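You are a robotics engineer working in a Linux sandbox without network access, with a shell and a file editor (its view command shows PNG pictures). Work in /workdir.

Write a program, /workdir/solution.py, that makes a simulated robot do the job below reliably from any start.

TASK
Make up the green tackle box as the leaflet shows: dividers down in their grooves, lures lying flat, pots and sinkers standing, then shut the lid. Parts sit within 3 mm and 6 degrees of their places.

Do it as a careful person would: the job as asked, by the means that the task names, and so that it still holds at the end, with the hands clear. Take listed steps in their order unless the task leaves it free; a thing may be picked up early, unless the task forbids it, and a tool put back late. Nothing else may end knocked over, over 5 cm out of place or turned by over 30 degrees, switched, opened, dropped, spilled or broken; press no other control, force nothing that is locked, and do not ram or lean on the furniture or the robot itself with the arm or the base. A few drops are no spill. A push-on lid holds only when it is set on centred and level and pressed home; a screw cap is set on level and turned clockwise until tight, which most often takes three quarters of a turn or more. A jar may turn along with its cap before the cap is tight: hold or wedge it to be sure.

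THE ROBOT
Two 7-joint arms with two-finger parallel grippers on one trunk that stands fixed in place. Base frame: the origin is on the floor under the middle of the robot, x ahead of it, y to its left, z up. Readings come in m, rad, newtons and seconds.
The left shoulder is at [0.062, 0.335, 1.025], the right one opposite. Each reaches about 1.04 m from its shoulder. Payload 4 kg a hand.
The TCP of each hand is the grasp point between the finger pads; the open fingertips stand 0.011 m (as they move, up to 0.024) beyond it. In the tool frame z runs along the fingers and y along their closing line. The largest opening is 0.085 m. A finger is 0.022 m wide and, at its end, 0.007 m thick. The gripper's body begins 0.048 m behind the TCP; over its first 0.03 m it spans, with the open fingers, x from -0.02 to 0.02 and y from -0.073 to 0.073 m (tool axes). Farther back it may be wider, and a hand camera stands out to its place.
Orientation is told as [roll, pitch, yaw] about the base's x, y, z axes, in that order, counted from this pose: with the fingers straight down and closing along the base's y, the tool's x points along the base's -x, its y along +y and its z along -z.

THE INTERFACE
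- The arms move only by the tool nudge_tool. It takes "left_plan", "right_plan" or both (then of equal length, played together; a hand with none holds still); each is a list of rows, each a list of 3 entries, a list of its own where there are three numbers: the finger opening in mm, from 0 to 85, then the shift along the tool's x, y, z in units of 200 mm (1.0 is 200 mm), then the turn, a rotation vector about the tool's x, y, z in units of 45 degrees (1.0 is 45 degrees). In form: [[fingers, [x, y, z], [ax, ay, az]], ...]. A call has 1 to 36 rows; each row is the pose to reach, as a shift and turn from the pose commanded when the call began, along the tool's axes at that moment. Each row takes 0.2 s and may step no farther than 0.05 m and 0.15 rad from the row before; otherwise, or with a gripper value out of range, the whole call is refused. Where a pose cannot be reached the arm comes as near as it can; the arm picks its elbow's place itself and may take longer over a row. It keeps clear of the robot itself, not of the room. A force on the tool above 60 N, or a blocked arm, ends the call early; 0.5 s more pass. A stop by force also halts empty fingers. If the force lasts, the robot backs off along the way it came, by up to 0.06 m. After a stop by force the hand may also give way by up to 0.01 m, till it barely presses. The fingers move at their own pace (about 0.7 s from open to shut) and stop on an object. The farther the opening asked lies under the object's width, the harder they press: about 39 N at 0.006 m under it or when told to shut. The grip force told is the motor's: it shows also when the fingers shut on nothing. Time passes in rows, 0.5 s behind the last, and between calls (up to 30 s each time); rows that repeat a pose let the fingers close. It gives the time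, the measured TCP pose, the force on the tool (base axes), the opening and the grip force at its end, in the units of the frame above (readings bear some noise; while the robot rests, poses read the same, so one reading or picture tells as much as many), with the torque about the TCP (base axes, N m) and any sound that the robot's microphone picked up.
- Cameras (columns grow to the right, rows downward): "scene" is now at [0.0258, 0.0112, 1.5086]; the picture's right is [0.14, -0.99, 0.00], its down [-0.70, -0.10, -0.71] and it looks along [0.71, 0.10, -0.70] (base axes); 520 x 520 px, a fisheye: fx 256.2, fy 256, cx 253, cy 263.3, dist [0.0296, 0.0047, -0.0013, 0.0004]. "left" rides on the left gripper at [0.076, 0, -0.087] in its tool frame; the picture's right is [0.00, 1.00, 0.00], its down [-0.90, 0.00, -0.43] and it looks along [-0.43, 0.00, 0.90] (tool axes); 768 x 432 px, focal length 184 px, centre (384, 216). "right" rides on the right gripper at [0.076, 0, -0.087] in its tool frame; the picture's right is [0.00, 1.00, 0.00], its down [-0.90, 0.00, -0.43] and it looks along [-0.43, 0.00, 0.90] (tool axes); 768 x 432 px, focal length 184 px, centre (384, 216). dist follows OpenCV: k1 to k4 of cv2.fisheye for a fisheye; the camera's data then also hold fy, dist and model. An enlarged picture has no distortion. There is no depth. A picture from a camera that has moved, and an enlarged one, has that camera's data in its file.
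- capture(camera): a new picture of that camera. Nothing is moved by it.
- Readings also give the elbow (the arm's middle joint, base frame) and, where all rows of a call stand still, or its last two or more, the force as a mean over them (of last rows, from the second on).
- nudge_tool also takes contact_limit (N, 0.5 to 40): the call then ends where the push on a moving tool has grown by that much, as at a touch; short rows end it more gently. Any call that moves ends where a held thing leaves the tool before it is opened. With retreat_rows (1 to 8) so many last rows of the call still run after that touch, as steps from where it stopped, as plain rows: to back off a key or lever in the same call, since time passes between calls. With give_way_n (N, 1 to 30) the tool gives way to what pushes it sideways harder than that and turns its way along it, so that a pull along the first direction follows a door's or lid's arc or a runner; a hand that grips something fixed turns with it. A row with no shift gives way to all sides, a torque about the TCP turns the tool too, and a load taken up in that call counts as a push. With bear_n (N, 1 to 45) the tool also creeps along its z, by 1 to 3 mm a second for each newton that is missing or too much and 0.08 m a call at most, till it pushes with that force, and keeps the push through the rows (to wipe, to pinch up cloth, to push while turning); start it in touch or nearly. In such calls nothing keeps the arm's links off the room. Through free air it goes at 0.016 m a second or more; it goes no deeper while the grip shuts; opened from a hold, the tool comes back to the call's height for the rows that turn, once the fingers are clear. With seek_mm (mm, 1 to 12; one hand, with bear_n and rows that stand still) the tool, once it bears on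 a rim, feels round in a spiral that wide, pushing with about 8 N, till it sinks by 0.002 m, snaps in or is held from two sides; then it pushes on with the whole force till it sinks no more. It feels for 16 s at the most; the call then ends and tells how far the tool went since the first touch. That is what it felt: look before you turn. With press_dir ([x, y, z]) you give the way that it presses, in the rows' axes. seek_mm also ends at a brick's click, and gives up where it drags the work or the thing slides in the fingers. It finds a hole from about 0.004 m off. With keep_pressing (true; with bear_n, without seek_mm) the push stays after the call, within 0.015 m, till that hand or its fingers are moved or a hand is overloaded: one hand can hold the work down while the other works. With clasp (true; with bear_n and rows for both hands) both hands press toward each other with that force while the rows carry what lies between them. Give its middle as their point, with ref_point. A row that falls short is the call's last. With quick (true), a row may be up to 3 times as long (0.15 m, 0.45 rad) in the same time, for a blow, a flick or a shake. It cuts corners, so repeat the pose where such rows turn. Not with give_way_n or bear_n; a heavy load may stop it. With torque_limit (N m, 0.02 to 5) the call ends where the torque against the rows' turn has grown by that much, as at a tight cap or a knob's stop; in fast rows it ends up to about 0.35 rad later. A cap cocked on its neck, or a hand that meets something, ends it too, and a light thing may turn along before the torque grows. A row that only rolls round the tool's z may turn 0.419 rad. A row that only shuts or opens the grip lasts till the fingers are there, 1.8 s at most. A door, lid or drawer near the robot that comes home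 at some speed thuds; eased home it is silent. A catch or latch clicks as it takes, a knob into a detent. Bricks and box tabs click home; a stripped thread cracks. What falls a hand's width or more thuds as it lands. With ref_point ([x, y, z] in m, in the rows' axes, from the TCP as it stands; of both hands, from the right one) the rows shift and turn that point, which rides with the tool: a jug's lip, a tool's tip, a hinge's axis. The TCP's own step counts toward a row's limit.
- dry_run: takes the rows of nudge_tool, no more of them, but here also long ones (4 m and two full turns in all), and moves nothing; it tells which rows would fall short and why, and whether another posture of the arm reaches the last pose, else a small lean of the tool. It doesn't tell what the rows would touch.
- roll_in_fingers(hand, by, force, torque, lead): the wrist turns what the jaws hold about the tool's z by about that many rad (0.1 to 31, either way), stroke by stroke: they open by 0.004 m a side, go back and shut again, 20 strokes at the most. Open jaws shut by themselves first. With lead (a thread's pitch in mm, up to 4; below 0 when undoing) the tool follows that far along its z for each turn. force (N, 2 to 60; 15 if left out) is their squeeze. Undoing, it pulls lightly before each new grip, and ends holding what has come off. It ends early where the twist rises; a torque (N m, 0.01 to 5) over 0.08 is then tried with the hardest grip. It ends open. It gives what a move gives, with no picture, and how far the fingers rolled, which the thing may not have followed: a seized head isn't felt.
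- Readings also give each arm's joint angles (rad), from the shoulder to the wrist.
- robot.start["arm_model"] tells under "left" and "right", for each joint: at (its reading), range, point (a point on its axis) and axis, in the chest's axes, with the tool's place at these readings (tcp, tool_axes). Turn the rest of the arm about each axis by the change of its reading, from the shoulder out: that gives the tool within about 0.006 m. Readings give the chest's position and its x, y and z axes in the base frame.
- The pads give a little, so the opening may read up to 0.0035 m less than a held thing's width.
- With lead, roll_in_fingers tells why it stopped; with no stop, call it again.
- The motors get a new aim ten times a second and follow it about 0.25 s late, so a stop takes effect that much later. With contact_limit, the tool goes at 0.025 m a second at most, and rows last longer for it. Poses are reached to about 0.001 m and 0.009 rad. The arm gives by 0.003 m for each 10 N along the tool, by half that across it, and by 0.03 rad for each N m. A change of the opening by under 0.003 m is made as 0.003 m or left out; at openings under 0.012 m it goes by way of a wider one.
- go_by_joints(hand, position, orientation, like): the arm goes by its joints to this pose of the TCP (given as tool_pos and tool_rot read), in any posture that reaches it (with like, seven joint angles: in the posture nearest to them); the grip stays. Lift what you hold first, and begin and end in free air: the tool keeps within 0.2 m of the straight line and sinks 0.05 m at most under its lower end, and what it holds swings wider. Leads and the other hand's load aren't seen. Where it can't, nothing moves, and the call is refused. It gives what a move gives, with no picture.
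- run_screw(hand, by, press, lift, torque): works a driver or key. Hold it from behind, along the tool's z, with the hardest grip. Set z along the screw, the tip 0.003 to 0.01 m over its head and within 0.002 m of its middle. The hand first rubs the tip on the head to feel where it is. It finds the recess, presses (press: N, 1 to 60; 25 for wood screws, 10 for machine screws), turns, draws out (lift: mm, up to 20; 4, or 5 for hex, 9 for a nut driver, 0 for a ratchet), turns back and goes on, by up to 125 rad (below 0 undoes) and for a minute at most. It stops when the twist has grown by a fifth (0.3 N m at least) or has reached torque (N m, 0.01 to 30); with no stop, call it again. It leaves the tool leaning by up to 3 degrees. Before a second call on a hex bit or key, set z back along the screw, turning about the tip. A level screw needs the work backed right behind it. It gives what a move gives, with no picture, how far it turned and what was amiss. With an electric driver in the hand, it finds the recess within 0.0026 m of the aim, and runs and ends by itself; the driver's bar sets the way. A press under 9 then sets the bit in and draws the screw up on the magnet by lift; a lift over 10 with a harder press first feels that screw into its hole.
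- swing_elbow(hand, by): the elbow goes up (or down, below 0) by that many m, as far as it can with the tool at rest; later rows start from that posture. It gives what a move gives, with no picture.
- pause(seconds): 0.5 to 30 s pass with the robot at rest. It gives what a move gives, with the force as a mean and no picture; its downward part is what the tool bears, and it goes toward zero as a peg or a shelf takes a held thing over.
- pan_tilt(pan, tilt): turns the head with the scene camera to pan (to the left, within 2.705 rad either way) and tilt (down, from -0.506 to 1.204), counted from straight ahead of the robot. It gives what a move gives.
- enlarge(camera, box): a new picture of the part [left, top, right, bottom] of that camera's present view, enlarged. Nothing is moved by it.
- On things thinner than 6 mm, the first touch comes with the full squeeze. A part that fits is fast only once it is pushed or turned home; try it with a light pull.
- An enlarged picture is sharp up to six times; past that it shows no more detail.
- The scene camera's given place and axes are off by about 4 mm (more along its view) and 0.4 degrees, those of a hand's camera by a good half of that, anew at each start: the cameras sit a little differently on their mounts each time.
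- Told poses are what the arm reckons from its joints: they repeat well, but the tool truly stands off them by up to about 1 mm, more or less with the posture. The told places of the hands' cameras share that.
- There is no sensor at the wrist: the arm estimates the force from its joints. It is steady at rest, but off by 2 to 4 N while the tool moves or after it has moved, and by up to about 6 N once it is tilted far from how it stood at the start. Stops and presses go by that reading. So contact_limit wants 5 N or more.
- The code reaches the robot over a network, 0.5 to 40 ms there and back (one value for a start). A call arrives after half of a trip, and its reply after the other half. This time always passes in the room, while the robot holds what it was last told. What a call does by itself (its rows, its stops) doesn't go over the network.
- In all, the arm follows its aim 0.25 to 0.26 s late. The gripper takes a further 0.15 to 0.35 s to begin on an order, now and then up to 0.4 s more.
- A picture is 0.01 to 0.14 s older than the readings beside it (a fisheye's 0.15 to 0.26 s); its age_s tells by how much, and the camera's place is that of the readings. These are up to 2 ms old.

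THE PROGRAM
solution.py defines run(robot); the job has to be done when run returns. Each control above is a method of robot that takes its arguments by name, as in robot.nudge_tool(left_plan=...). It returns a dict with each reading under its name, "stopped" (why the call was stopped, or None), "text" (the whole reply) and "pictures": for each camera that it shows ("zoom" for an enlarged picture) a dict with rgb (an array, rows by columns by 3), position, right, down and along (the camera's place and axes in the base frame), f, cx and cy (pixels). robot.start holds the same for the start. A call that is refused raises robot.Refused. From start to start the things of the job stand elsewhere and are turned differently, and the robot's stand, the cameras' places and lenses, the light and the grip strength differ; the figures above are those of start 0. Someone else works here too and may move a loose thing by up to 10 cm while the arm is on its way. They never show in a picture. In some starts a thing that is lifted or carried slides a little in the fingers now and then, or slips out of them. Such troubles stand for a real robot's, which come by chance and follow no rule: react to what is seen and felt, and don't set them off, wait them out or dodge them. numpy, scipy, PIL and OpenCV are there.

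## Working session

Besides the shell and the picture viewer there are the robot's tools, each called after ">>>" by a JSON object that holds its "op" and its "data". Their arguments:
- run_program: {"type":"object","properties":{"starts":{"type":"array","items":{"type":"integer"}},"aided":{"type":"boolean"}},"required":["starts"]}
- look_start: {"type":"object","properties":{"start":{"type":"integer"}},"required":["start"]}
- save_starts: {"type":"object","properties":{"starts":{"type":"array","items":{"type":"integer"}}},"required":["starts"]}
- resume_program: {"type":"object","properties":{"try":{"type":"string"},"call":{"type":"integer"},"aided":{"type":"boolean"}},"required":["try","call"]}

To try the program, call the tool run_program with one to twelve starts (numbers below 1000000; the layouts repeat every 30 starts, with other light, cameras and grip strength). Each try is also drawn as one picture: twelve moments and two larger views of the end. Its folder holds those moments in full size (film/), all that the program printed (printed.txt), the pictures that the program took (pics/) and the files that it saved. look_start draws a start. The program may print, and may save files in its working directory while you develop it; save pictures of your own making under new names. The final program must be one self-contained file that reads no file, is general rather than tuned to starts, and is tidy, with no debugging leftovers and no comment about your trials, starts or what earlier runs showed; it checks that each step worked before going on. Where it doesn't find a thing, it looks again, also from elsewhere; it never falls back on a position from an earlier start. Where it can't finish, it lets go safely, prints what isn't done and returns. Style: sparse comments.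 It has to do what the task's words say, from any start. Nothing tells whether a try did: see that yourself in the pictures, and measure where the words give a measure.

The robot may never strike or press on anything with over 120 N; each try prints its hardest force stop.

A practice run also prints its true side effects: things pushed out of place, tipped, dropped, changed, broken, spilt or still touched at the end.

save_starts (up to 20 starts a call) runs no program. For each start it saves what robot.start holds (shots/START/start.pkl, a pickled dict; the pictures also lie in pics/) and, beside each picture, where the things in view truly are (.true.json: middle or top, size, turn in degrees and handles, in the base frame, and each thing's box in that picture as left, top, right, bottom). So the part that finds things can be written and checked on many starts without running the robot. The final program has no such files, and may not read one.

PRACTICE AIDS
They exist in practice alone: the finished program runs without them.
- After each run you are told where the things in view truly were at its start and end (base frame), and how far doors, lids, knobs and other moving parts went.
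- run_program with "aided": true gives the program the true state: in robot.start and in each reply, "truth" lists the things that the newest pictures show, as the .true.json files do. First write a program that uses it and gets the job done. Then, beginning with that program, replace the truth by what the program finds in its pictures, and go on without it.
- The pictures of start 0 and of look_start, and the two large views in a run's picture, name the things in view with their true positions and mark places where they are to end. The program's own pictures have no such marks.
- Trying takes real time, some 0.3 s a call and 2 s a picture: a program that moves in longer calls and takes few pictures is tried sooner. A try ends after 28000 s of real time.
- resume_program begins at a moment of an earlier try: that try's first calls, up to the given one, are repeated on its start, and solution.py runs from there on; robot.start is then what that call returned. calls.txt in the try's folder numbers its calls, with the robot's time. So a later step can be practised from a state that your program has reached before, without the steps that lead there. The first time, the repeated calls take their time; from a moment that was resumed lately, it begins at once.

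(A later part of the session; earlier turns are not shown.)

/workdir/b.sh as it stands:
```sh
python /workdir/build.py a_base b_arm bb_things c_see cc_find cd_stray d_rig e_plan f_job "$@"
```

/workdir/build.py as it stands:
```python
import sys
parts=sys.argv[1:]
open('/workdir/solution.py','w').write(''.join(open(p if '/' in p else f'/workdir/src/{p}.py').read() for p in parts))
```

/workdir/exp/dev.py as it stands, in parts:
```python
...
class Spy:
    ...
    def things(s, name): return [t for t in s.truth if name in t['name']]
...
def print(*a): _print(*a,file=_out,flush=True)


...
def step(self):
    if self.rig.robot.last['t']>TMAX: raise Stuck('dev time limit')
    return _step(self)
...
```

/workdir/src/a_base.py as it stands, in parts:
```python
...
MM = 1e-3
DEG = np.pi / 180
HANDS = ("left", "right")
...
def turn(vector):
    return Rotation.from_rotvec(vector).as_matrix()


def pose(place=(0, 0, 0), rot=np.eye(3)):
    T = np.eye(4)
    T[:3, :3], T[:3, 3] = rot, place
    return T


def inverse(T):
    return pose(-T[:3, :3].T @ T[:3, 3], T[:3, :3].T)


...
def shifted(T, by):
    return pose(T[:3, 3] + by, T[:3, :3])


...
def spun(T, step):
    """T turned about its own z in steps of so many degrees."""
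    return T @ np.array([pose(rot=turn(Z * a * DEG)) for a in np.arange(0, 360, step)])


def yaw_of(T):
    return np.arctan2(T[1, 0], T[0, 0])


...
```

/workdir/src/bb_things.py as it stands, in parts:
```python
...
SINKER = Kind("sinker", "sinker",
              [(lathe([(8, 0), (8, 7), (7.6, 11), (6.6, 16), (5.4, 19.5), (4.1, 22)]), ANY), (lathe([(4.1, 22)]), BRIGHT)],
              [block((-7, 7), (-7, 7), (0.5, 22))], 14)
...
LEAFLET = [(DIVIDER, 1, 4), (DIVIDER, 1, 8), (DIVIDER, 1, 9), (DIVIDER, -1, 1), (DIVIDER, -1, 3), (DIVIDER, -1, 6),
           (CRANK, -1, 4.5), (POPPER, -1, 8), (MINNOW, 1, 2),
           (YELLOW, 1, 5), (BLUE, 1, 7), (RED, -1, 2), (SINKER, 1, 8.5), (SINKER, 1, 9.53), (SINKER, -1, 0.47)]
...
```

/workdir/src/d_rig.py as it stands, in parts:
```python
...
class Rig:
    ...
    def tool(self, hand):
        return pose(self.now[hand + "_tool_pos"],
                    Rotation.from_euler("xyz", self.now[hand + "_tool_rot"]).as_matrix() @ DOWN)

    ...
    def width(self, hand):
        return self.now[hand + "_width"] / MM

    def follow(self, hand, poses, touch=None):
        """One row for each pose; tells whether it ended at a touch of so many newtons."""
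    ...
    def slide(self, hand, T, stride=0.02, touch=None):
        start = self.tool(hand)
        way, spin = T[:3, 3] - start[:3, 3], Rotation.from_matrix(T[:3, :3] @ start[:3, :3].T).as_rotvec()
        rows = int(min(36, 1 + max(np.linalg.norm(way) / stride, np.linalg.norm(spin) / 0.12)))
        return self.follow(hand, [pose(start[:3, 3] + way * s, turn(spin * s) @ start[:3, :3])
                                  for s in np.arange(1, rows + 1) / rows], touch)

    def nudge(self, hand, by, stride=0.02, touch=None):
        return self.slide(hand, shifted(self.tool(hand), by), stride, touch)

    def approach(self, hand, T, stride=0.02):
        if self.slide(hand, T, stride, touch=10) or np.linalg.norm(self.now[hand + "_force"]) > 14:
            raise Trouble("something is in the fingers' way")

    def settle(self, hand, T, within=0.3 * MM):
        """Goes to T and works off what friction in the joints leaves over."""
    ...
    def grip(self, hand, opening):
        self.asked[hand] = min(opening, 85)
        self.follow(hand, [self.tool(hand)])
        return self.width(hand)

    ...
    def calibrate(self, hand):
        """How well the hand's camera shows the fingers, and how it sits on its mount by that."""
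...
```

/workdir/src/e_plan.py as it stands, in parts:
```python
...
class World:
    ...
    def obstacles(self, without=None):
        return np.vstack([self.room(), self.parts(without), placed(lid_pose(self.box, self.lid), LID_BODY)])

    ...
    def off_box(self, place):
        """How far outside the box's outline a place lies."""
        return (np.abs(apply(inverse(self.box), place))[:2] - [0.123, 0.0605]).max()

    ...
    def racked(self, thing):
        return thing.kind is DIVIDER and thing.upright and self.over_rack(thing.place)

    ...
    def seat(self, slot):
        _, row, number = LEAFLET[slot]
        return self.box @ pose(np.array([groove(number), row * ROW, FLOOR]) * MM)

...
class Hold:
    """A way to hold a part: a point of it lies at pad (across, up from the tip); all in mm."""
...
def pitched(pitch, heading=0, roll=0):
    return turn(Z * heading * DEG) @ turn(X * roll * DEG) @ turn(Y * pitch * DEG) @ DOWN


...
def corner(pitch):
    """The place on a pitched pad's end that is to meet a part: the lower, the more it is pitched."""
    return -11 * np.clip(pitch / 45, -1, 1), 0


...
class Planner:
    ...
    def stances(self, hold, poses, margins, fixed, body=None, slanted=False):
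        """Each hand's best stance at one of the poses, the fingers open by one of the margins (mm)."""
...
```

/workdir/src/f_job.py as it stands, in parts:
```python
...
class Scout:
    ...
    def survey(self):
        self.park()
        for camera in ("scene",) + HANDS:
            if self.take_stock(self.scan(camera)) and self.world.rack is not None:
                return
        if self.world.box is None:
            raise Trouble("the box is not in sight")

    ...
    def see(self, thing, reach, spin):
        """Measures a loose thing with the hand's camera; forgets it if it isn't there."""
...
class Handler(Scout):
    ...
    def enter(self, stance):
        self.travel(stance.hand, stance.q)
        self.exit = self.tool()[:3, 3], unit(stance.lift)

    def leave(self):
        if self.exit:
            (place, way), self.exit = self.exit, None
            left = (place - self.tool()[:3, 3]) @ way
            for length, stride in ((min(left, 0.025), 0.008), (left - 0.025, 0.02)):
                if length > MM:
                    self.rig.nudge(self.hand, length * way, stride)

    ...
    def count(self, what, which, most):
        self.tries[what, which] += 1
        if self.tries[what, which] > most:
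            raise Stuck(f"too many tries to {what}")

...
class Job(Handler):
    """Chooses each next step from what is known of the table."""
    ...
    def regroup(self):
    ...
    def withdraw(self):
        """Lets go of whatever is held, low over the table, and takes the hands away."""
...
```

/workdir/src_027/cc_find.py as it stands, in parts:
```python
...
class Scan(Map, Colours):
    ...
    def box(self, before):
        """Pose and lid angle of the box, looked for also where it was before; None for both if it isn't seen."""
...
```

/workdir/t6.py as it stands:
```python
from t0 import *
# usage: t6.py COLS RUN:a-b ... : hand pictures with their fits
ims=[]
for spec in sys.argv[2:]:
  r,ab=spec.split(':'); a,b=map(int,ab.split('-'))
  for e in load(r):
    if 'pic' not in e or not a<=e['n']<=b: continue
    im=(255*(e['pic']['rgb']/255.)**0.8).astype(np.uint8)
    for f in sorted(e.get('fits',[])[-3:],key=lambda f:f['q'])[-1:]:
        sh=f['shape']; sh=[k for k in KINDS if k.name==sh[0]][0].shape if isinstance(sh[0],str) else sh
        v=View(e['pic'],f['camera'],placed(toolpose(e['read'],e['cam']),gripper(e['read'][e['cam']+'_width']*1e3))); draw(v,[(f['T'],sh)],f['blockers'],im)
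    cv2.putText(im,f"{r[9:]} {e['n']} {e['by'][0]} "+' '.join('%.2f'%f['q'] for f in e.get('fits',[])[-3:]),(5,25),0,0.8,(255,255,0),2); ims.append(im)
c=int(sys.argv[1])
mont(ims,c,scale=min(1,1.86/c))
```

```bash
cd /workdir; cat > lg.sh <<'EOF'
# brief log: lg.sh RUN [from] : drops routine lines
grep -vE "^      (see q0\.[6-9]|roll -?[0-4]\.|stock True missing \[\])|^cal |touch$" runs/$1/log.txt | awk '/^      book/ && !/LOOSE/ {next} {print}' | sed -E 's/@\[[^]]*\]//; s/ +/ /g; s/ p[0-9.]+ w[0-9.]+ o[0-9.]+//' | cut -c1-${W:-170}
EOF
for s in 8 10 21 27 28 24; do echo "== $s"; grep -E "^END|^Stopped|made up|Traceback|^cal|Looking" runs/030_start$s/log.txt | cut -c1-420 | uniq -c; done
```

```text
== 8
      1 cal left 0.88 [ 75.4  -0.4 -86.2]
      1 cal right 0.91 [ 78.2  -1.  -85.8]
      1 The tackle box is made up and shut.
      1 END divid 0,1,z19,t0 | divid 1,1,z19,t0 | divid 1,-0,z19,t0 | divid 0,-1,z19,t0 | divid 0,0,z19,t0 | divid 1,-1,z19,t0 | minno 1,-1,z12,t3,y0 | poppe 1,-0,z12,t3,y-1 | crank 2,0,z12,t3,y-1 | shot 0,-0,z17,t0 | swive -0,-0,z17,t0 | bead 1,0,z17,t0 | sinke 1,1,z17,t0 | sinke 1,1,z17,t0 | sinke -0,-0,z17,t0
== 10
      1 cal left 0.92 [ 76.1  -0.1 -90.1]
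      1 cal right 0.89 [ 75.1   1.4 -86.6]
      1 Looking again: stopped in row 1 (right hand): the held thing left the tool; the commanded pose is now the measured one
      1 Looking again: stopped in row 3 (right hand): the held thing left the tool; the commanded pose is now the measured one
      2 Looking again: stopped in row 1 (right hand): the held thing left the tool; the commanded pose is now the measured one
      1 Looking again: stopped in row 2 (right hand): the held thing left the tool; the commanded pose is now the measured one
      1 Looking again: stopped in row 1 (right hand): the held thing left the tool; the commanded pose is now the measured one
      1 Looking again: stopped in row 3 (right hand): the held thing left the tool; the commanded pose is now the measured one
      1 Looking again: stopped in row 1 (right hand): the held thing left the tool; the commanded pose is now the measured one
      2 Looking again: stopped in row 3 (right hand): the held thing left the tool; the commanded pose is now the measured one
      1 Stopped: too many tries to pack. Not done: sinker, sinker, sinker, shutting the lid.
      1 END divid -1,-0,z19,t0 | divid -1,0,z19,t0 | divid -1,0,z19,t0 | divid -0,-0,z19,t0 | divid -0,1,z19,t0 | divid -0,-0,z19,t0 | minno 0,1,z12,t3,y0 | poppe 0,1,z12,t3,y-4 | crank -0,0,z12,t3,y0 | shot 0,-0,z17,t0 | swive 0,0,z17,t0 | bead 0,0,z17,t0 | sinke 138,26,z13,t0 | sinke 89,-321,z13,t0 | sinke 196,-173,z13,t0
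== 21
      1 cal left 0.93 [ 76.9  -0.4 -89.2]
      1 cal right 0.88 [ 76.3   0.3 -90.1]
      1 Looking again: the white popper isn't where it was
      1 Looking again: stopped in row 3 (right hand): the held thing left the tool; the commanded pose is now the measured one
      1 Looking again: stopped (right hand): the held thing left the tool; the commanded pose is now the measured one
      1 The tackle box is made up and shut.
      1 END divid 0,0,z19,t0 | divid 0,-1,z19,t0 | divid 0,-0,z19,t0 | divid -0,0,z19,t0 | divid -0,-1,z19,t0 | divid -0,-0,z19,t0 | minno 1,-1,z12,t3,y-1 | poppe -1,1,z12,t3,y0 | crank 1,-0,z12,t3,y1 | shot -1,-0,z17,t0 | swive 0,1,z17,t0 | bead 1,1,z17,t0 | sinke 0,-1,z17,t0 | sinke -1,0,z17,t0 | sinke 0,1,z17,t0
== 27
      1 cal left 0.93 [ 75.8  -2.  -88. ]
      1 cal right 0.9 [ 76.5   0.8 -89.1]
      1 Looking again: stopped in row 4 (left hand): the held thing left the tool; the commanded pose is now the measured one
      1 Looking again: the arm falls short
      1 Stopped: the lid has fallen shut. Not done: white popper, shutting the lid.
      1 END divid -1,-1,z19,t0 | divid -24,1,z19,t0 | divid 0,0,z19,t0 | divid 1,-1,z19,t0 | divid -24,-1,z19,t0 | divid 1,-0,z19,t0 | minno 144,-61,z12,t3,y-1 | poppe -143,60,z12,t3,y-1 | crank 25,58,z12,t3,y-1 | shot 0,-61,z17,t0 | swive -96,-60,z17,t0 | bead 144,59,z17,t0 | sinke 1,-1,z17,t0 | sinke 25,1,z17,t0 | sinke 0,1,z17,t0
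== 28
      1 cal left 0.91 [ 76.3  -1.  -88.3]
      1 cal right 0.88 [ 75.9   0.8 -84.9]
      1 Looking again: something is in the fingers' way
      1 The tackle box is made up and shut.
      1 END divid -0,-0,z19,t0 | divid -1,-0,z19,t0 | divid -0,0,z19,t0 | divid 0,0,z19,t0 | divid -0,1,z19,t0 | divid -0,1,z19,t0 | minno -1,2,z12,t3,y-4 | poppe -1,0,z12,t3,y0 | crank -1,0,z12,t3,y0 | shot -0,0,z17,t0 | swive -0,1,z17,t0 | bead -0,1,z17,t0 | sinke -1,1,z17,t0 | sinke -1,-0,z17,t0 | sinke -0,0,z17,t0
== 24
      1 cal left 0.92 [ 73.4  -0.7 -85. ]
      1 cal right 0.91 [ 77.9   0.9 -88.7]
      1 Looking again: stopped (left hand): the force on the tool passed its limit at 61 N (the readings are from after the stop); the commanded pose is now the measured one
      1 Looking again: stopped in row 3 (left hand): the held thing left the tool; the commanded pose is now the measured one
      1 Stopped: the next step is out of reach. Not done: sinker, sinker, shutting the lid.
      1 END divid -0,1,z19,t0 | divid 0,-1,z19,t0 | divid -0,1,z19,t0 | divid -1,-0,z19,t0 | divid 0,0,z19,t0 | divid -1,1,z19,t0 | minno 1,0,z12,t3,y1 | poppe -1,1,z12,t172,y0 | crank 1,0,z12,t3,y0 | shot -1,0,z17,t0 | swive -1,1,z17,t0 | bead -1,0,z17,t0 | sinke 97,-297,z13,t0 | sinke 0,1,z17,t0 | sinke 140,-203,z13,t0
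```

```bash
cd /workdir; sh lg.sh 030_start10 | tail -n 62
```

```text
[224 319s] take orange crank right p-0.4 w24 o41 lean0
[240 341s] put right lean0
[252 353s] take white popper left p-0.2 w22 o39 lean0
[263 378s] put left lean0
 roll -28.0
 book 7 [ 1.6 -2.1 0. ] 2.7 q0.75 LOOSE
[279 401s] flatten white popper box[ 74. -32. 12.]
 roll -28.0
 roll -17.0
 roll -8.9
 roll -7.2
[297 422s] take green minnow left lean0
[308 439s] put left lean0
[321 453s] take yellow shot pot left p-0.5 w28 o45 lean0
[335 471s] put left lean0
[350 484s] take blue swivel pot right p-0.2 w28 o45 lean0
[361 502s] put right lean0
[376 517s] take red bead pot right p-0.5 w28 o45 lean0
[391 536s] put right lean0
[405 549s] take sinker right lean45
 [415 564s] stopped in row 1 (right hand): the held thing left the tool
Looking again: stopped in row 1 (right hand): the held thing left the tool; the commanded pose is now the measured one
[417 567s] survey
[424 574s] take sinker right lean45
 [438 596s] stopped in row 3 (right hand): the held thing left the tool
Looking again: stopped in row 3 (right hand): the held thing left the tool; the commanded pose is now the measured one
[439 597s] survey
[446 604s] take sinker right lean45
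 [457 624s] stopped in row 1 (right hand): the held thing left the tool
Looking again: stopped in row 1 (right hand): the held thing left the tool; the commanded pose is now the measured one
[459 627s] survey
[466 634s] take sinker right lean45
 [475 652s] stopped in row 1 (right hand): the held thing left the tool
Looking again: stopped in row 1 (right hand): the held thing left the tool; the commanded pose is now the measured one
[477 655s] survey
[484 662s] take sinker right lean45
 [494 680s] stopped in row 2 (right hand): the held thing left the tool
Looking again: stopped in row 2 (right hand): the held thing left the tool; the commanded pose is now the measured one
[495 681s] survey
[502 688s] take sinker right lean45
 [510 705s] stopped in row 1 (right hand): the held thing left the tool
Looking again: stopped in row 1 (right hand): the held thing left the tool; the commanded pose is now the measured one
[512 708s] survey
[519 714s] take sinker right lean45
 [534 737s] stopped in row 3 (right hand): the held thing left the tool
Looking again: stopped in row 3 (right hand): the held thing left the tool; the commanded pose is now the measured one
[535 738s] survey
[542 745s] take sinker right lean45
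 [554 765s] stopped in row 1 (right hand): the held thing left the tool
Looking again: stopped in row 1 (right hand): the held thing left the tool; the commanded pose is now the measured one
[556 767s] survey
[563 774s] take sinker right lean45
 [572 792s] stopped in row 3 (right hand): the held thing left the tool
Looking again: stopped in row 3 (right hand): the held thing left the tool; the commanded pose is now the measured one
[573 793s] survey
[580 797s] take sinker right lean45
 [590 813s] stopped in row 3 (right hand): the held thing left the tool
Looking again: stopped in row 3 (right hand): the held thing left the tool; the commanded pose is now the measured one
[591 813s] survey
Stopped: too many tries to pack. Not done: sinker, sinker, sinker, shutting the lid.
[598 817s] withdraw
END divid -1,-0,z19,t0 | divid -1,0,z19,t0 | divid -1,0,z19,t0 | divid -0,-0,z19,t0 | divid -0,1,z19,t0 | divid -0,-0,z19,t0 | minno 0,1,z12,t3,y0 | poppe 0,1,z12,t3,y-4 
```

```bash
cd /workdir; sh lg.sh 030_start24 | tail -n 52
```

```text
[11 14s] survey
[20 18s] prepare
[20 18s] make_room [ 0.493 -0.858 -0.146] 
[20 18s] take divider left lean0
[39 51s] put left lean0
[55 69s] take divider left lean0
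[68 87s] put left lean0
[80 103s] take divider left lean12
[94 121s] put left lean12
[109 139s] take divider left lean30
 [111 147s] stopped (left hand): the force on the tool passed its limit at 61 N (the readings are from after the stop)
Looking again: stopped (left hand): the force on the tool passed its limit at 61 N (the readings are from after the stop); the commanded pose is now the measured one
[111 147s] survey
[119 152s] take divider left lean30
[131 172s] put left lean30
[143 188s] take divider right p-0.3 w2.5 o19.5 lean0
[155 209s] put right lean0
[170 225s] take divider left lean15
[186 252s] put left p-0.3 w55 o64 lean15
[195 267s] take divider right p-0.2 w2.5 o19.5 lean0
[207 287s] put right p-0.1 w2.5 o9.0 lean0
[218 302s] make_room [ 0.47 -0.87 -0.15]
[218 302s] draw_box [ 0.022 -0.038 0. ]
[236 328s] survey
[243 331s] take divider right lean40
[264 358s] put right lean40
[277 377s] take orange crank left p-0.4 w24 o41 lean0
[293 402s] put left lean0
[305 419s] take white popper left lean15
[316 439s] put left p-0.1 w22 o31 lean15
[327 458s] take white popper left p-0.5 w22 o39 lean0
 [339 472s] stopped in row 3 (left hand): the held thing left the tool
Looking again: stopped in row 3 (left hand): the held thing left the tool; the commanded pose is now the measured one
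[340 472s] survey
[347 475s] take white popper left p-0.1 w22 o39 lean0
[362 496s] put left lean0
 roll 5.5
[379 513s] take green minnow left p-0.5 w20 o37 lean0
[394 530s] put left lean0
[407 546s] take yellow shot pot right p-0.3 w28 o45 lean0
[418 563s] put right lean0
[433 578s] take blue swivel pot box[-10. -85. 14.] right lean0
[449 597s] put right lean0
[464 612s] take red bead pot left p-0.5 w28 o45 lean0
[475 629s] put left lean0
[490 644s] take sinker right lean45
[501 664s] put right lean45
[517 686s] make_room [-1. -0. -0.]
Stopped: the next step is out of reach. Not done: sinker, sinker, shutting the lid.
[517 686s] withdraw
END divid -0,1,z19,t0 | divid 0,-1,z19,t0 | divid -0,1,z19,t0 | divid -1,-0,z19,t0 | divid 0,0,z19,t0 | divid -1,1,z19,t0 | minno 1,0,z12,t3,y1 | poppe -1,1,z12,t172,y0 |
```

```bash
cd /workdir; sed -n 405,420p runs/030_start10/calls.txt | cut -c1-260; ls runs/030_start10; python t6.py 4 030_start10:409-414 030_start10:452-457 030_start10:469-475; grep -A3 "take sinker" runs/030_start10/log.txt | grep see | tr -s ' ' | tr '\n' ';'
```

```text
405 549.5 s enlarge
406 555.2 s go_by_joints
407 556.5 s go_by_joints
408 557.2 s nudge_tool
409 557.2 s enlarge
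410 560.0 s nudge_tool
411 560.0 s enlarge
412 560.8 s nudge_tool
413 561.5 s nudge_tool
414 562.9 s nudge_tool
415 564.4 s nudge_tool
416 565.7 s nudge_tool
417 566.8 s nudge_tool
418 573.8 s go_by_joints
419 573.8 s enlarge
420 573.9 s enlarge
calls.txt
film
film.png
log.pkl
log.txt
pics
printed.txt
solution.py
 see q0.66 [0.1 0.7] t0; see q0.67 [0.2 0.6] t0; see q0.67 [0.3 0.3] t0; see q0.62 [0.3 0.4] t0; see q0.64 [-0.5 0.1] t0; see q0.64 [-0.4 0.2] t0; see q0.66 [-0.2 -0.2] t0; see q0.65 [-0.3 -0.1] t0; see q0.64 [-0.3 -0. ] t0; see q0.65 [-0.2 -0.1] t0; see q0.64 [-0.1 -0.1] t0; see q0.61 [-0.3 0.3] t0; see q0.61 [0.4 0.5] t0; see q0.60 [0. 0.6] t0; see q0.63 [-0.7 -0.2] t0; see q0.64 [-0.5 -0. ] t0; see q0.70 [ 0.1 -0.7] t0; see q0.66 [-0.2 -0.5] t0; see q0.69 [ 0.4 -0.2] t0; see q0.65 [ 0.1 -0.1] t0;
```

View /workdir/v.png

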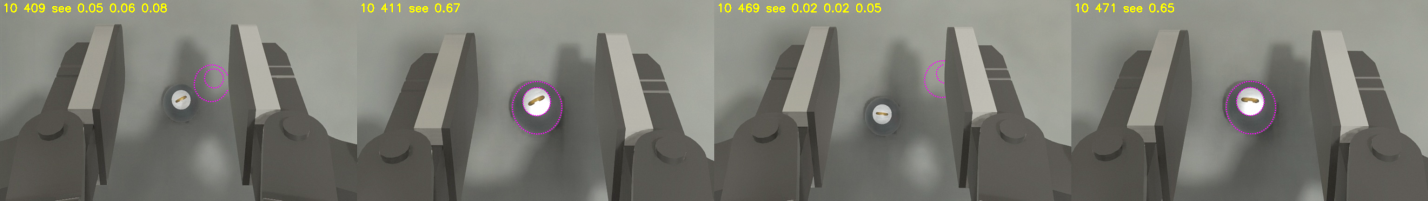

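```bash
cd /workdir; cat > exp/x.py <<'EOF'
def init_from_truth(robot):
    job=Job(robot)
    for h in HANDS: job.calibrate(h)
    job.survey(); robot.capture(camera='scene'); w=job.world; w.loose=[t for t in w.loose if not w.racked(t) and w.off_box(t.place)>0 and t.quality>0.6]
    t=[t for t in robot.truth if t['name'].endswith('tackle box')][0]; w.box[:2,3]=t['centre'][:2]
    for s,(k,r,n) in enumerate(LEAFLET):
        if any(k.name in u['name'] and np.linalg.norm(u['centre'][:2]-w.seat(s)[:2,3])<0.008 for u in robot.truth):
            w.packed[s]=inverse(w.box)@w.seat(s)
            if k.form=='lure':
                u=robot.things(k.name)[0]
                if np.cos(u['yaw']*DEG-yaw_of(w.box))<0: w.packed[s]=w.packed[s]@pose(rot=turn(Z*np.pi))
    job.prepared=True; print('packed',sorted(w.packed)); return job
def _run_rest(job):
    upset=False
    while not job.shut:
        try:
            if upset: job.regroup()
            upset=False; job.step()
        except Trouble as e: print('Looking again',e); job.count('x',None,6); upset=True
    job.withdraw()
EOF
cp exp/x.py exp/init.py; cat > exp/x.py <<'EOF'
def main(robot):
    job=init_from_truth(robot); w=job.world; rig=job.rig
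    for hand in ('right','left'):
      th=min([t for t in w.loose if t.kind is SINKER],key=lambda t:np.linalg.norm(t.place-[0.634,-0.064,0.75]))
      for h,ask,dx in ((13.5,8.5,0),(13.5,12.3,0),(13.5,0,0),(12,8.5,0),(10.5,8.5,0),(13.5,8.5,1.5),(13.5,8.5,-1.5),(15,8.5,0)):
        hold=Hold((dx,0,h),pitched(45),14,corner(45))
        st=job.planner.stances(hold,spun(th.T,15),(17,),w.obstacles(th)).get(hand)
        if not st: print('no',hand); continue
        th.T=st.T; job.enter(st); rig.grip(hand,st.opening); job.see(th,22*MM,0.1)
        rig.approach(hand,shifted(th.T@hold.tool,0.35*st.lift)); job.see(th,3*MM,0.1)
        T=th.T@hold.tool
        rig.settle(hand,shifted(T,0.3*st.lift),0.6*MM); rig.approach(hand,T,0.008); rig.settle(hand,T,0.5*MM)
        out=[round(rig.grip(hand,ask),1),rig.now[hand+'_grip_force'],np.round((job.tool()-T)[:3,3]/MM,1),rig.now[hand+'_force']]
        try:
            for k in range(3):
                rig.nudge(hand,2*MM*Z if k<2 else 0.01*Z,0.008); out.append(round(rig.width(hand),1))
            rig.follow(hand,[job.tool()]*8); out.append(round(rig.width(hand),1))
            rig.slide(hand,shifted(T,0.3*MM*Z),0.008)
        except Trouble as e: out.append('SLIP')
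        print('TEST',hand,h,ask,dx,*out)
        rig.grip(hand,31); job.leave()
EOF
sh b.sh exp/dev.py exp/init.py exp/x.py
```

```text
(no output)
```

>>> {"op": "resume_program", "data": {"try": "030_start10", "call": 405, "aided": true}}

```text
start 10: the program ran to its end; ended at 616 s after 65 calls; force stops 0; side effects: none; picture: runs/031_start10/film.png
truly, at the start (base frame, m): green tackle box middle [0.432, 0.087, 0.757], turned -49.0 degrees; box divider middle [0.39, 0.43, 0.761], turned -97.0 degrees; box divider middle [0.386, 0.396, 0.761], turned -97.0 degrees; box divider middle [0.381, 0.363, 0.761], turned -97.0 degrees; box divider middle [0.377, 0.329, 0.761], turned -97.0 degrees; box divider middle [0.372, 0.295, 0.761], turned -97.0 degrees; box divider middle [0.368, 0.261, 0.761], turned -97.0 degrees; green minnow lure middle [0.406, 0.492, 0.748], turned -152.0 degrees; white popper lure middle [0.54, 0.438, 0.748], turned -20.0 degrees; orange crank lure middle [0.52, 0.288, 0.748], turned 1.0 degrees; yellow shot pot middle [0.41, -0.114, 0.753], turned -138.0 degrees; blue swivel pot middle [0.344, -0.365, 0.753], turned -68.0 degrees; red bead pot middle [0.601, -0.18, 0.753], turned -7.0 degrees; bell sinker middle [0.552, -0.117, 0.753], turned 149.0 degrees; bell sinker middle [0.34, -0.255, 0.753], turned 99.0 degrees; bell sinker middle [0.522, -0.238, 0.753], turned -59.0 degrees
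truly, at the end (base frame, m): green tackle box middle [0.43, 0.086, 0.757], turned -49.0 degrees; box divider middle [0.436, 0.124, 0.759], turned 131.0 degrees; box divider middle [0.499, 0.052, 0.759], turned 131.0 degrees; box divider middle [0.344, 0.14, 0.759], turned -49.0 degrees; box divider middle [0.515, 0.033, 0.759], turned 131.0 degrees; box divider middle [0.424, 0.049, 0.759], turned 131.0 degrees; box divider middle [0.376, 0.103, 0.759], turned 131.0 degrees; green minnow lure middle [0.406, 0.16, 0.752], turned 131.0 degrees; white popper lure middle [0.456, 0.013, 0.752], turned 127.0 degrees; orange crank lure middle [0.4, 0.076, 0.752], turned -49.0 degrees; yellow shot pot middle [0.452, 0.105, 0.757], turned -105.0 degrees; blue swivel pot middle [0.484, 0.069, 0.757], turned 36.0 degrees; red bead pot middle [0.361, 0.121, 0.757], turned 77.0 degrees; bell sinker middle [0.584, -0.101, 0.753], turned 143.0 degrees; bell sinker middle [0.34, -0.255, 0.753], turned 99.0 degrees; bell sinker middle [0.522, -0.238, 0.753], turned -59.0 degrees
```

```bash
cd /workdir; tail -n 16 runs/031_start10/log.txt | cut -c1-250; grep TEST runs/031_start10/log.txt
```

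```text
      see q0.64 [-0.6  0.5] t0
   [63 616s] stopped in row 1 (right hand): the held thing left the tool
Traceback (most recent call last):
  File "solution.py", line 2387, in run
    main(robot); report(robot,JOBS[-1])
    ~~~~^^^^^^^
  File "solution.py", line 2424, in main
    out=[round(rig.grip(hand,ask),1),rig.now[hand+'_grip_force'],np.round((job.tool()-T)[:3,3]/MM,1),rig.now[hand+'_force']]
               ~~~~~~~~^^^^^^^^^^
  File "solution.py", line 1019, in grip
    self.follow(hand, [self.tool(hand)])
    ~~~~~~~~~~~^^^^^^^^^^^^^^^^^^^^^^^^^
  File "solution.py", line 990, in follow
    raise Trouble(stopped)
<run_path>.Trouble: stopped in row 1 (right hand): the held thing left the tool; the commanded pose is now the measured one

TEST right 13.5 8.5 0 12.9 22.1 [0.3 0.4 1.7] [-3.0, 4.8, 3.7] 11.2 SLIP
TEST right 13.5 12.3 0 14.0 16.8 [-0.2 -0.7 -0.4] [-2.3, 2.7, -1.0] 13.6 13.6 13.6 13.6
```

```bash
cd /workdir; cat > exp/x.py <<'EOF'
def main(robot):
    job=init_from_truth(robot); w=job.world; rig=job.rig
    for hand in ('right',):
      th=min([t for t in w.loose if t.kind is SINKER],key=lambda t:np.linalg.norm(t.place-[0.634,-0.064,0.75]))
      for h,ask,dx in ((13.5,12.3,0),(14.5,12,0),(13.5,10.5,0),(12,12.8,0),(12,10.5,0),(12,8.5,0),(10.5,13,0),(10.5,9.5,0),(9,10,0),(12,12.8,1.5),(12,12.8,-1.5),(13.5,12.3,1.5),(13.5,12.3,-1.5),(7,10,0),(15.5,11.5,0)):
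        hold=Hold((dx,0,h),pitched(45),14,corner(45))
        st=job.planner.stances(hold,spun(th.T,15),(17,),w.obstacles(th)).get(hand)
        if not st: print('no',hand); continue
        th.T=st.T; job.enter(st); rig.grip(hand,st.opening); job.see(th,22*MM,0.1)
        rig.approach(hand,shifted(th.T@hold.tool,0.35*st.lift)); job.see(th,3*MM,0.1)
        T=th.T@hold.tool
        rig.settle(hand,shifted(T,0.3*st.lift),0.6*MM); rig.approach(hand,T,0.008); rig.settle(hand,T,0.5*MM)
        out=[np.round((job.tool()-T)[:3,3]/MM,1)]
        try:
            out+=[round(rig.grip(hand,ask),1),rig.now[hand+'_grip_force'],np.round((job.tool()-T)[:3,3]/MM,1),rig.now[hand+'_force'][2]]
            rig.nudge(hand,0.008*Z,0.008); out.append(round(rig.width(hand),1))
            for k in range(3):
                rig.follow(hand,[shifted(T,Z*(0.008+0.008*(j%4>1))) for j in range(25)]); out.append(round(rig.width(hand),1))
            rig.slide(hand,shifted(T,0.3*MM*Z),0.008)
        except Trouble as e: out.append('SLIP')
        print('TEST',hand,h,ask,dx,*out)
        rig.grip(hand,31); job.leave()
EOF
sh b.sh exp/dev.py exp/init.py exp/x.py
```

```text
(no output)
```

>>> {"op": "resume_program", "data": {"try": "030_start10", "call": 405, "aided": true}}

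```text
start 10: the program ran to its end; ended at 1044 s after 298 calls; force stops 0; side effects: none; picture: runs/032_start10/film.png
truly, at the start (base frame, m): green tackle box middle [0.432, 0.087, 0.757], turned -49.0 degrees; box divider middle [0.39, 0.43, 0.761], turned -97.0 degrees; box divider middle [0.386, 0.396, 0.761], turned -97.0 degrees; box divider middle [0.381, 0.363, 0.761], turned -97.0 degrees; box divider middle [0.377, 0.329, 0.761], turned -97.0 degrees; box divider middle [0.372, 0.295, 0.761], turned -97.0 degrees; box divider middle [0.368, 0.261, 0.761], turned -97.0 degrees; green minnow lure middle [0.406, 0.492, 0.748], turned -152.0 degrees; white popper lure middle [0.54, 0.438, 0.748], turned -20.0 degrees; orange crank lure middle [0.52, 0.288, 0.748], turned 1.0 degrees; yellow shot pot middle [0.41, -0.114, 0.753], turned -138.0 degrees; blue swivel pot middle [0.344, -0.365, 0.753], turned -68.0 degrees; red bead pot middle [0.601, -0.18, 0.753], turned -7.0 degrees; bell sinker middle [0.552, -0.117, 0.753], turned 149.0 degrees; bell sinker middle [0.34, -0.255, 0.753], turned 99.0 degrees; bell sinker middle [0.522, -0.238, 0.753], turned -59.0 degrees
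truly, at the end (base frame, m): green tackle box middle [0.43, 0.086, 0.757], turned -49.0 degrees; box divider middle [0.436, 0.124, 0.759], turned 131.0 degrees; box divider middle [0.499, 0.052, 0.759], turned 131.0 degrees; box divider middle [0.344, 0.14, 0.759], turned -49.0 degrees; box divider middle [0.515, 0.033, 0.759], turned 131.0 degrees; box divider middle [0.424, 0.049, 0.759], turned 131.0 degrees; box divider middle [0.376, 0.103, 0.759], turned 131.0 degrees; green minnow lure middle [0.406, 0.16, 0.752], turned 131.0 degrees; white popper lure middle [0.456, 0.013, 0.752], turned 127.0 degrees; orange crank lure middle [0.4, 0.076, 0.752], turned -49.0 degrees; yellow shot pot middle [0.452, 0.105, 0.757], turned -105.0 degrees; blue swivel pot middle [0.484, 0.069, 0.757], turned 36.0 degrees; red bead pot middle [0.361, 0.121, 0.757], turned 77.0 degrees; bell sinker middle [0.562, -0.117, 0.753], turned 105.0 degrees; bell sinker middle [0.34, -0.255, 0.753], turned 99.0 degrees; bell sinker middle [0.522, -0.238, 0.753], turned -59.0 degrees
```

```bash
cd /workdir; grep -E "TEST|Trouble:" runs/032_start10/log.txt
```

```text
TEST right 13.5 12.3 0 [0.4 0.  0.6] 14.0 17.5 [0.4 0.  0.5] -1.4 14.0 14.0 14.0 14.0
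TEST right 14.5 12 0 [-0.9  0.2 -0.7] 13.3 4.4 [-0.7  0.2  0.1] -2.0 13.3 13.3 13.3 13.3
TEST right 13.5 10.5 0 [ 0.3 -0.  -0.6] 14.0 19.5 [ 0.2 -0.  -0.2] 0.0 SLIP
TEST right 12 12.8 0 [ 0.2 -0.2  0.2] 14.3 18.2 [ 0.2 -0.2  0.1] -1.1 14.3 14.3 14.3 14.3
TEST right 12 10.5 0 [ 0.3 -0.3  0.2] 14.3 24.4 [ 0.1 -0.4  0.4] 1.6 13.3 13.3 13.3 13.3
TEST right 12 8.5 0 [-0.1  0.   0.2] 14.0 28.1 [-0.1  0.4  0.7] 3.1 14.0 13.6 13.6 13.6
TEST right 10.5 13 0 [0.3 0.  0.3] 15.0 16.8 [0.3 0.  0.3] -1.4 15.0 15.0 15.0 15.0
TEST right 10.5 9.5 0 [-0.3  0.2 -0.2] 15.0 32.0 [ 0.6  0.1 -0.3] 0.5 15.0 15.0 15.0 15.0
TEST right 9 10 0 [-0.3  0.3  0.3] 14.3 26.5 [0.2 0.1 1.4] 3.0 14.3 14.3 14.3 14.3
TEST right 12 12.8 1.5 [-0.3  0.1  0.6] 13.6 3.4 [-0.3  0.1  0.6] 1.5 13.6 13.6 13.6 13.6
TEST right 12 12.8 -1.5 [ 0.  -0.2 -0.4] 14.7 16.7 [ 0.1 -0.2 -0.2] -1.0 14.7 14.7 14.7 14.7
TEST right 13.5 12.3 1.5 [ 0.1  0.  -0. ] 13.6 5.4 [ 0.3  0.  -0.3] 0.2 13.6 13.6 13.6 13.6
TEST right 13.5 12.3 -1.5 [-0.  -0.2  0.6] 14.0 16.4 [-0.1 -0.   0.7] 0.0 14.0 14.0 14.0 14.0
TEST right 7 10 0 [-0.3 -0.2 -0.3] 16.1 44.2 [-0.2 -0.3 -0.3] -0.3 16.4 16.4 16.4 16.4
TEST right 15.5 11.5 0 [-0.3 -0.1 -0. ] 12.9 15.5 [-0.4 -0.1 -0. ] -0.7 12.9 12.9 12.9 12.9
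```

```bash
cd /workdir; sh lg.sh 030_start27 | tail -n 42
```

```text
[99 112s] search [0.466 0.36 0.75 ]
 locate divider [281. 70. 21.] t0 q0.85 err [-1. 0. -0.] t0 1.9s
[108 140s] take divider left lean0
[120 161s] put left lean0
[131 172s] take divider left lean0
[148 188s] put left lean0
[163 203s] take divider left lean0
[174 216s] put left p-0.1 w2.5 o9.0 lean0
[189 230s] take divider left lean0
[205 246s] put left p-0.1 w2.5 o9.0 lean0
[221 261s] take orange crank left p-0.5 w24 o41 lean0
[235 278s] put left lean0
[247 289s] take white popper left p-0.5 w22 o39 lean0
[261 308s] put left lean0
[276 326s] take green minnow left p-0.4 w20 o37 lean0
[288 346s] put left lean0
[301 363s] take yellow shot pot right p-0.5 w28 o45 lean0
[321 390s] put right lean0
[336 403s] take blue swivel pot right lean45
[354 431s] put right lean45
[366 450s] take blue swivel pot right p-0.4 w28 o45 lean0
[376 465s] put right lean0
[391 480s] take red bead pot right p-0.5 w28 o45 lean0
[404 495s] put right lean0
[419 508s] take sinker right lean45
[430 525s] put right lean45
[447 546s] take sinker right lean45
[462 568s] put right lean45
[478 591s] take sinker right lean45
[491 611s] put right lean45
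[508 634s] check
[508 634s] inspect
[518 660s] flatten orange crank box[-12. -29. 12.]
[526 679s] flatten white popper box[ 72. -29. 12.]
 see q0.51 [-0.5 8.6] t3
 see q0.43 [2.3 7.7] t3
 roll -28.0
Looking again: the arm falls short
[539 698s] survey
Stopped: the lid has fallen shut. Not done: white popper, shutting the lid.
[546 703s] withdraw
END divid -1,-1,z19,t0 | divid -24,1,z19,t0 | divid 0,0,z19,t0 | divid 1,-1,z19,t0 | divid -24,-1,z19,t0 | divid 1,-0,z19,t0 | minno 144,-61,z12,t3,y-1 | poppe -143,60,z1
```

```bash
cd /workdir; sh lg.sh 030_start28 | tail -n +14 | awk '/^ roll/ {printf "%s", $2" "; next} {print}' | cut -c1-200
```

```text
[169 194s] put left p-0.0 w2.5 o9.0 lean0
[184 208s] take orange crank left p-0.5 w24 o41 lean0
[197 226s] put left lean0
[212 239s] take white popper right lean40
[229 264s] put right lean40
[243 297s] take white popper right p-0.3 w22 o39 lean0
[259 317s] put right lean0
[274 336s] take green minnow left p-0.1 w20 o37 lean12
[289 355s] put left lean12
[302 376s] take yellow shot pot right p-0.4 w28 o45 lean0
[322 401s] put right lean0
[338 418s] take blue swivel pot left lean0
[350 441s] put left lean0
[366 458s] take red bead pot right p-0.2 w28 o45 lean0
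[378 476s] put right lean0
[394 492s] take sinker right lean45
[409 516s] put right lean45
[421 527s] take sinker right lean45
[434 542s] put right lean45
[450 558s] take sinker left lean45
[464 580s] put left lean45
[481 609s] check
[481 609s] inspect
[491 635s] flatten orange crank box[-12. -30. 12.]
[500 649s] flatten white popper box[ 72. -30. 12.]
[508 657s] flatten green minnow box[-73. 29. 12.]
 see q0.53 [-0.4 0.9] t3
11.1  see q0.58 [-0.9 1.3] t8
-5.8  see q0.56 [-0.1 1.2] t7
-28.0 -10.4 -7.3 -12.7  see q0.55 [-0.8 1.2] t1
5.5  see q0.57 [-0.3 1.4] t6
-12.7  see q0.56 [-0.7 1.1] t1
 see q0.58 [-0.3 0.9] t6
 see q0.57 [-0.2 0.9] t6
-28.0 -8.2 -13.0 -13.1  see q0.56 [-0.6 1.3] t1
8.4  see q0.59 [-0.5 0.9] t10
-9.1  see q0.57 [-0.3 1.4] t3
 see q0.53 [-0.9 1. ] t3
11.3  book 8 [ 1.3 -1.9 0. ] 2.5 q0.53 LOOSE
[582 719s] clear green minnow box[-71. 28. 12.]
[582 719s] shove green minnow box[-71. 28. 12.] right lean0
[605 739s] check
[605 739s] inspect
[614 759s] flatten orange crank box[-13. -29. 12.]
[623 772s] flatten white popper box[ 73. -29. 12.]
[631 780s] flatten green minnow box[-71. 30. 12.]
 book 8 [ 2.4 0.4 -0. ] 0.8 q0.64 LOOSE
[639 788s] clear green minnow box[-70. 30. 12.]
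[639 788s] shove green minnow box[-70. 30. 12.] left lean0
[662 807s] check
[662 807s] inspect
[671 829s] flatten orange crank box[-13. -29. 12.]
[680 842s] flatten white popper box[ 73. -30. 12.]
[688 850s] flatten green minnow box[-73. 29. 12.]
 see q0.56 [-0.3 1.6] t3
11.1 -18.9  see q0.56 [-1. 0.7] t1
5.0  see q0.56 [-0.7 1. ] t6
-28.0 -7.4 -12.8 -12.5  see q0.56 [-0.6 0.9] t4
 see q0.51 [-0.9 1.7] t3
11.8 -17.6  see q0.56 [-0.6 0.8] t4
 see q0.57 [-0.6 0.7] t4
-12.6  see q0.56 [-0.9 0.7] t1
5.4  see q0.57 [-0.6 0.8] t5
 see q0.57 [-0.4 1.1] t6
-13.0  see q0.53 [-0.2 0.8] t1
9.0  see q0.57 [-1.4 1.6] t8
 see q0.56 [-0.3 1.5] t8
-5.3  see q0.59 [-1.3 1.1] t25
-28.0  book 8 [ 0.9 -5.7 0. ] 1.4 q0.59 LOOSE
[767 915s] clear green minnow box[-71. 24. 12.]
[767 915s] take green minnow box[-71. 24. 12.] right lean0
Looking again: something is in the fingers' way
[778 933s] survey
 stock True missing ['green minnow'] lid 126 
[785 936s] inspect
 locate green minnow [-73. 25. 12.] t0 q0.81 err [-1. 0. 1.] t25 2.4s
 book 8 [-1.2 -4.7 0. ] 0.4 q0.81 LOOSE
[794 959s] clear green minnow box[-73. 25. 12.]
[794 959s] flatten green minnow box[-73. 25. 12.]
 see q0.59 [-1.7 1.6] t25
-28.0 -7.9 -10.1 -13.1  see q0.56 [-0.1 0.7] t2
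 see q0.56 [-0.2 0.9] t2
 see q0.59 [-0.6 0.6] t9
-5.7  see q0.59 [-1.5 1.4] t25
-28.0 -6.1 -14.0 -13.9 -13.1  see q0.59 [-0.8 0.9] t4
 see q0.57 [0.2 1. ] t4
 see q0.57 [-0.7 1. ] t3
-28.0 -6.7 -12.0 -12.8  see q0.58 [-0.4 1. ] t4
 see q0.52 [-0.5 0. ] t3
11.2 [872 1027s] check
[872 1027s] inspect
[881 1048s] flatten orange crank box[-13. -29. 12.]
[890 1061s] flatten white popper box[ 73. -30. 12.]
[898 1069s] flatten green minnow box[-74. 28. 12.]
 see q0.53 [-0.6 0.9] t3
10.8  see q0.56 [-0.3 1. ] t10
-8.4  see q0.53 [-0.6 1.3] t5
-28.0 -5.8 -8.4 -9.6 -28.0 -6.3 -10.0 -13.0  see q0.53 [-1.1 1.1] t2
 see q0.56 [-0.3 1.5] t6
 see q0.56 [-0.3 1.6] t6
-12.4  see q0.55 [-0.9 1.3] t2
 see q0.56 [-0.5 1.3] t5
-28.0 -6.4  see q0.59 [-0.5 1.6] t25
-28.0  book 8 [ 1. -6.1 0. ] 5.6 q0.59 LOOSE
[981 1142s] clear green minnow box[-71. 23. 12.]
[981 1142s] shove green minnow box[-71. 23. 12.] right lean0
 see q0.56 [ 0.4 -0.7] t25
-28.0  book 8 [-1.6 -5.5 -0. ] 4.7 q0.61 LOOSE
[991 1150s] flatten green minnow box[-74. 24. 12.]
 see q0.57 [-0.5 1.8] t25
-28.0 -9.4 -12.1 -13.2  see q0.56 [-0.4 1.4] t4
-12.8  see q0.56 [-0. 0.7] t5
 see q0.57 [-0.1 0.8] t6
-28.0 -5.8 -6.7 -9.1 -28.0 -5.6 -6.4 -8.7 -28.0 -13.6 -11.5 -12.7  book 8 [-0.8 -4.2 -0. ] 6.9 q0.66 LOOSE
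[1067 1211s] clear green minnow box[-73. 25. 12.]
[1067 1211s] shove green minnow box[-73. 25. 12.] right lean0
-19.3  book 8 [-0.3 -0.4 0. ] 1.5 q0.71 LOOSE
[1085 1234s] flatten green minnow box[-72. 29. 12.]
-21.4  see q0.58 [-1.1 0.7] t8
28.0  see q0.53 [-0.6 0.1] t17
 see q0.49 [0.6 1.2] t20
 see q0.52 [-0.4 -0.1] t25
-28.0 -15.6  see q0.54 [-0.9 0.6] t4
-6.6 [1115 1264s] check
[1115 1264s] inspect
[1125 1287s] flatten orange crank box[-13. -29. 12.]
[1134 1300s] flatten white popper box[ 73. -30. 12.]
[1142 1308s] flatten green minnow box[-72. 32. 12.]
 see q0.55 [-0.7 0.7] t3
10.2  see q0.57 [-0.3 1.4] t8
-5.6  see q0.53 [-0.5 1.6] t6
 see q0.55 [0.4 1.2] t2
 see q0.56 [-1.3 1.2] t25
-28.0 -5.4 -13.7 -13.3  see q0.56 [-0.7 0.9] t3
 see q0.57 [-0.5 0.8] t3
 see q0.58 [-0.4 1.1] t6
 see q0.57 [-0.7 1.3] t25
-28.0 -28.0  see q0.59 [-0.1 0.9] t0
5.4  see q0.56 [0.2 1. ] t3
10.7  see q0.49 [-2.9 2.4] t3
 see q0.54 [-0.2 0.9] t3
10.8  see q0.57 [-0.6 0.4] t10
-8.6  see q0.55 [0.1 0.6] t8
-6.0  see q0.57 [-0.2 0.7] t7
 see q0.49 [-0.2 1. ] t3
11.2 [1225 1375s] lower_lid left 
[1237 1393s] latch
[1246 1412s] withdraw
The tackle box is made up and shut.
END divid -0,-0,z19,t0 | divid -1,-0,z19,t0 | divid -0,0,z19,t0 | divid 0,0,z19,t0 | divid -0,1,z19,t0 | divid -0,1,z19,t0 | minno -1,2,z12,t3,y-4 | poppe -1,0,z12,t3,y0 
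```

```bash
cd /workdir; python t6.py 3 030_start28:511-517 030_start28:298-301 030_start28:503-506 030_start27:528-537
```

```text
(no output)
```

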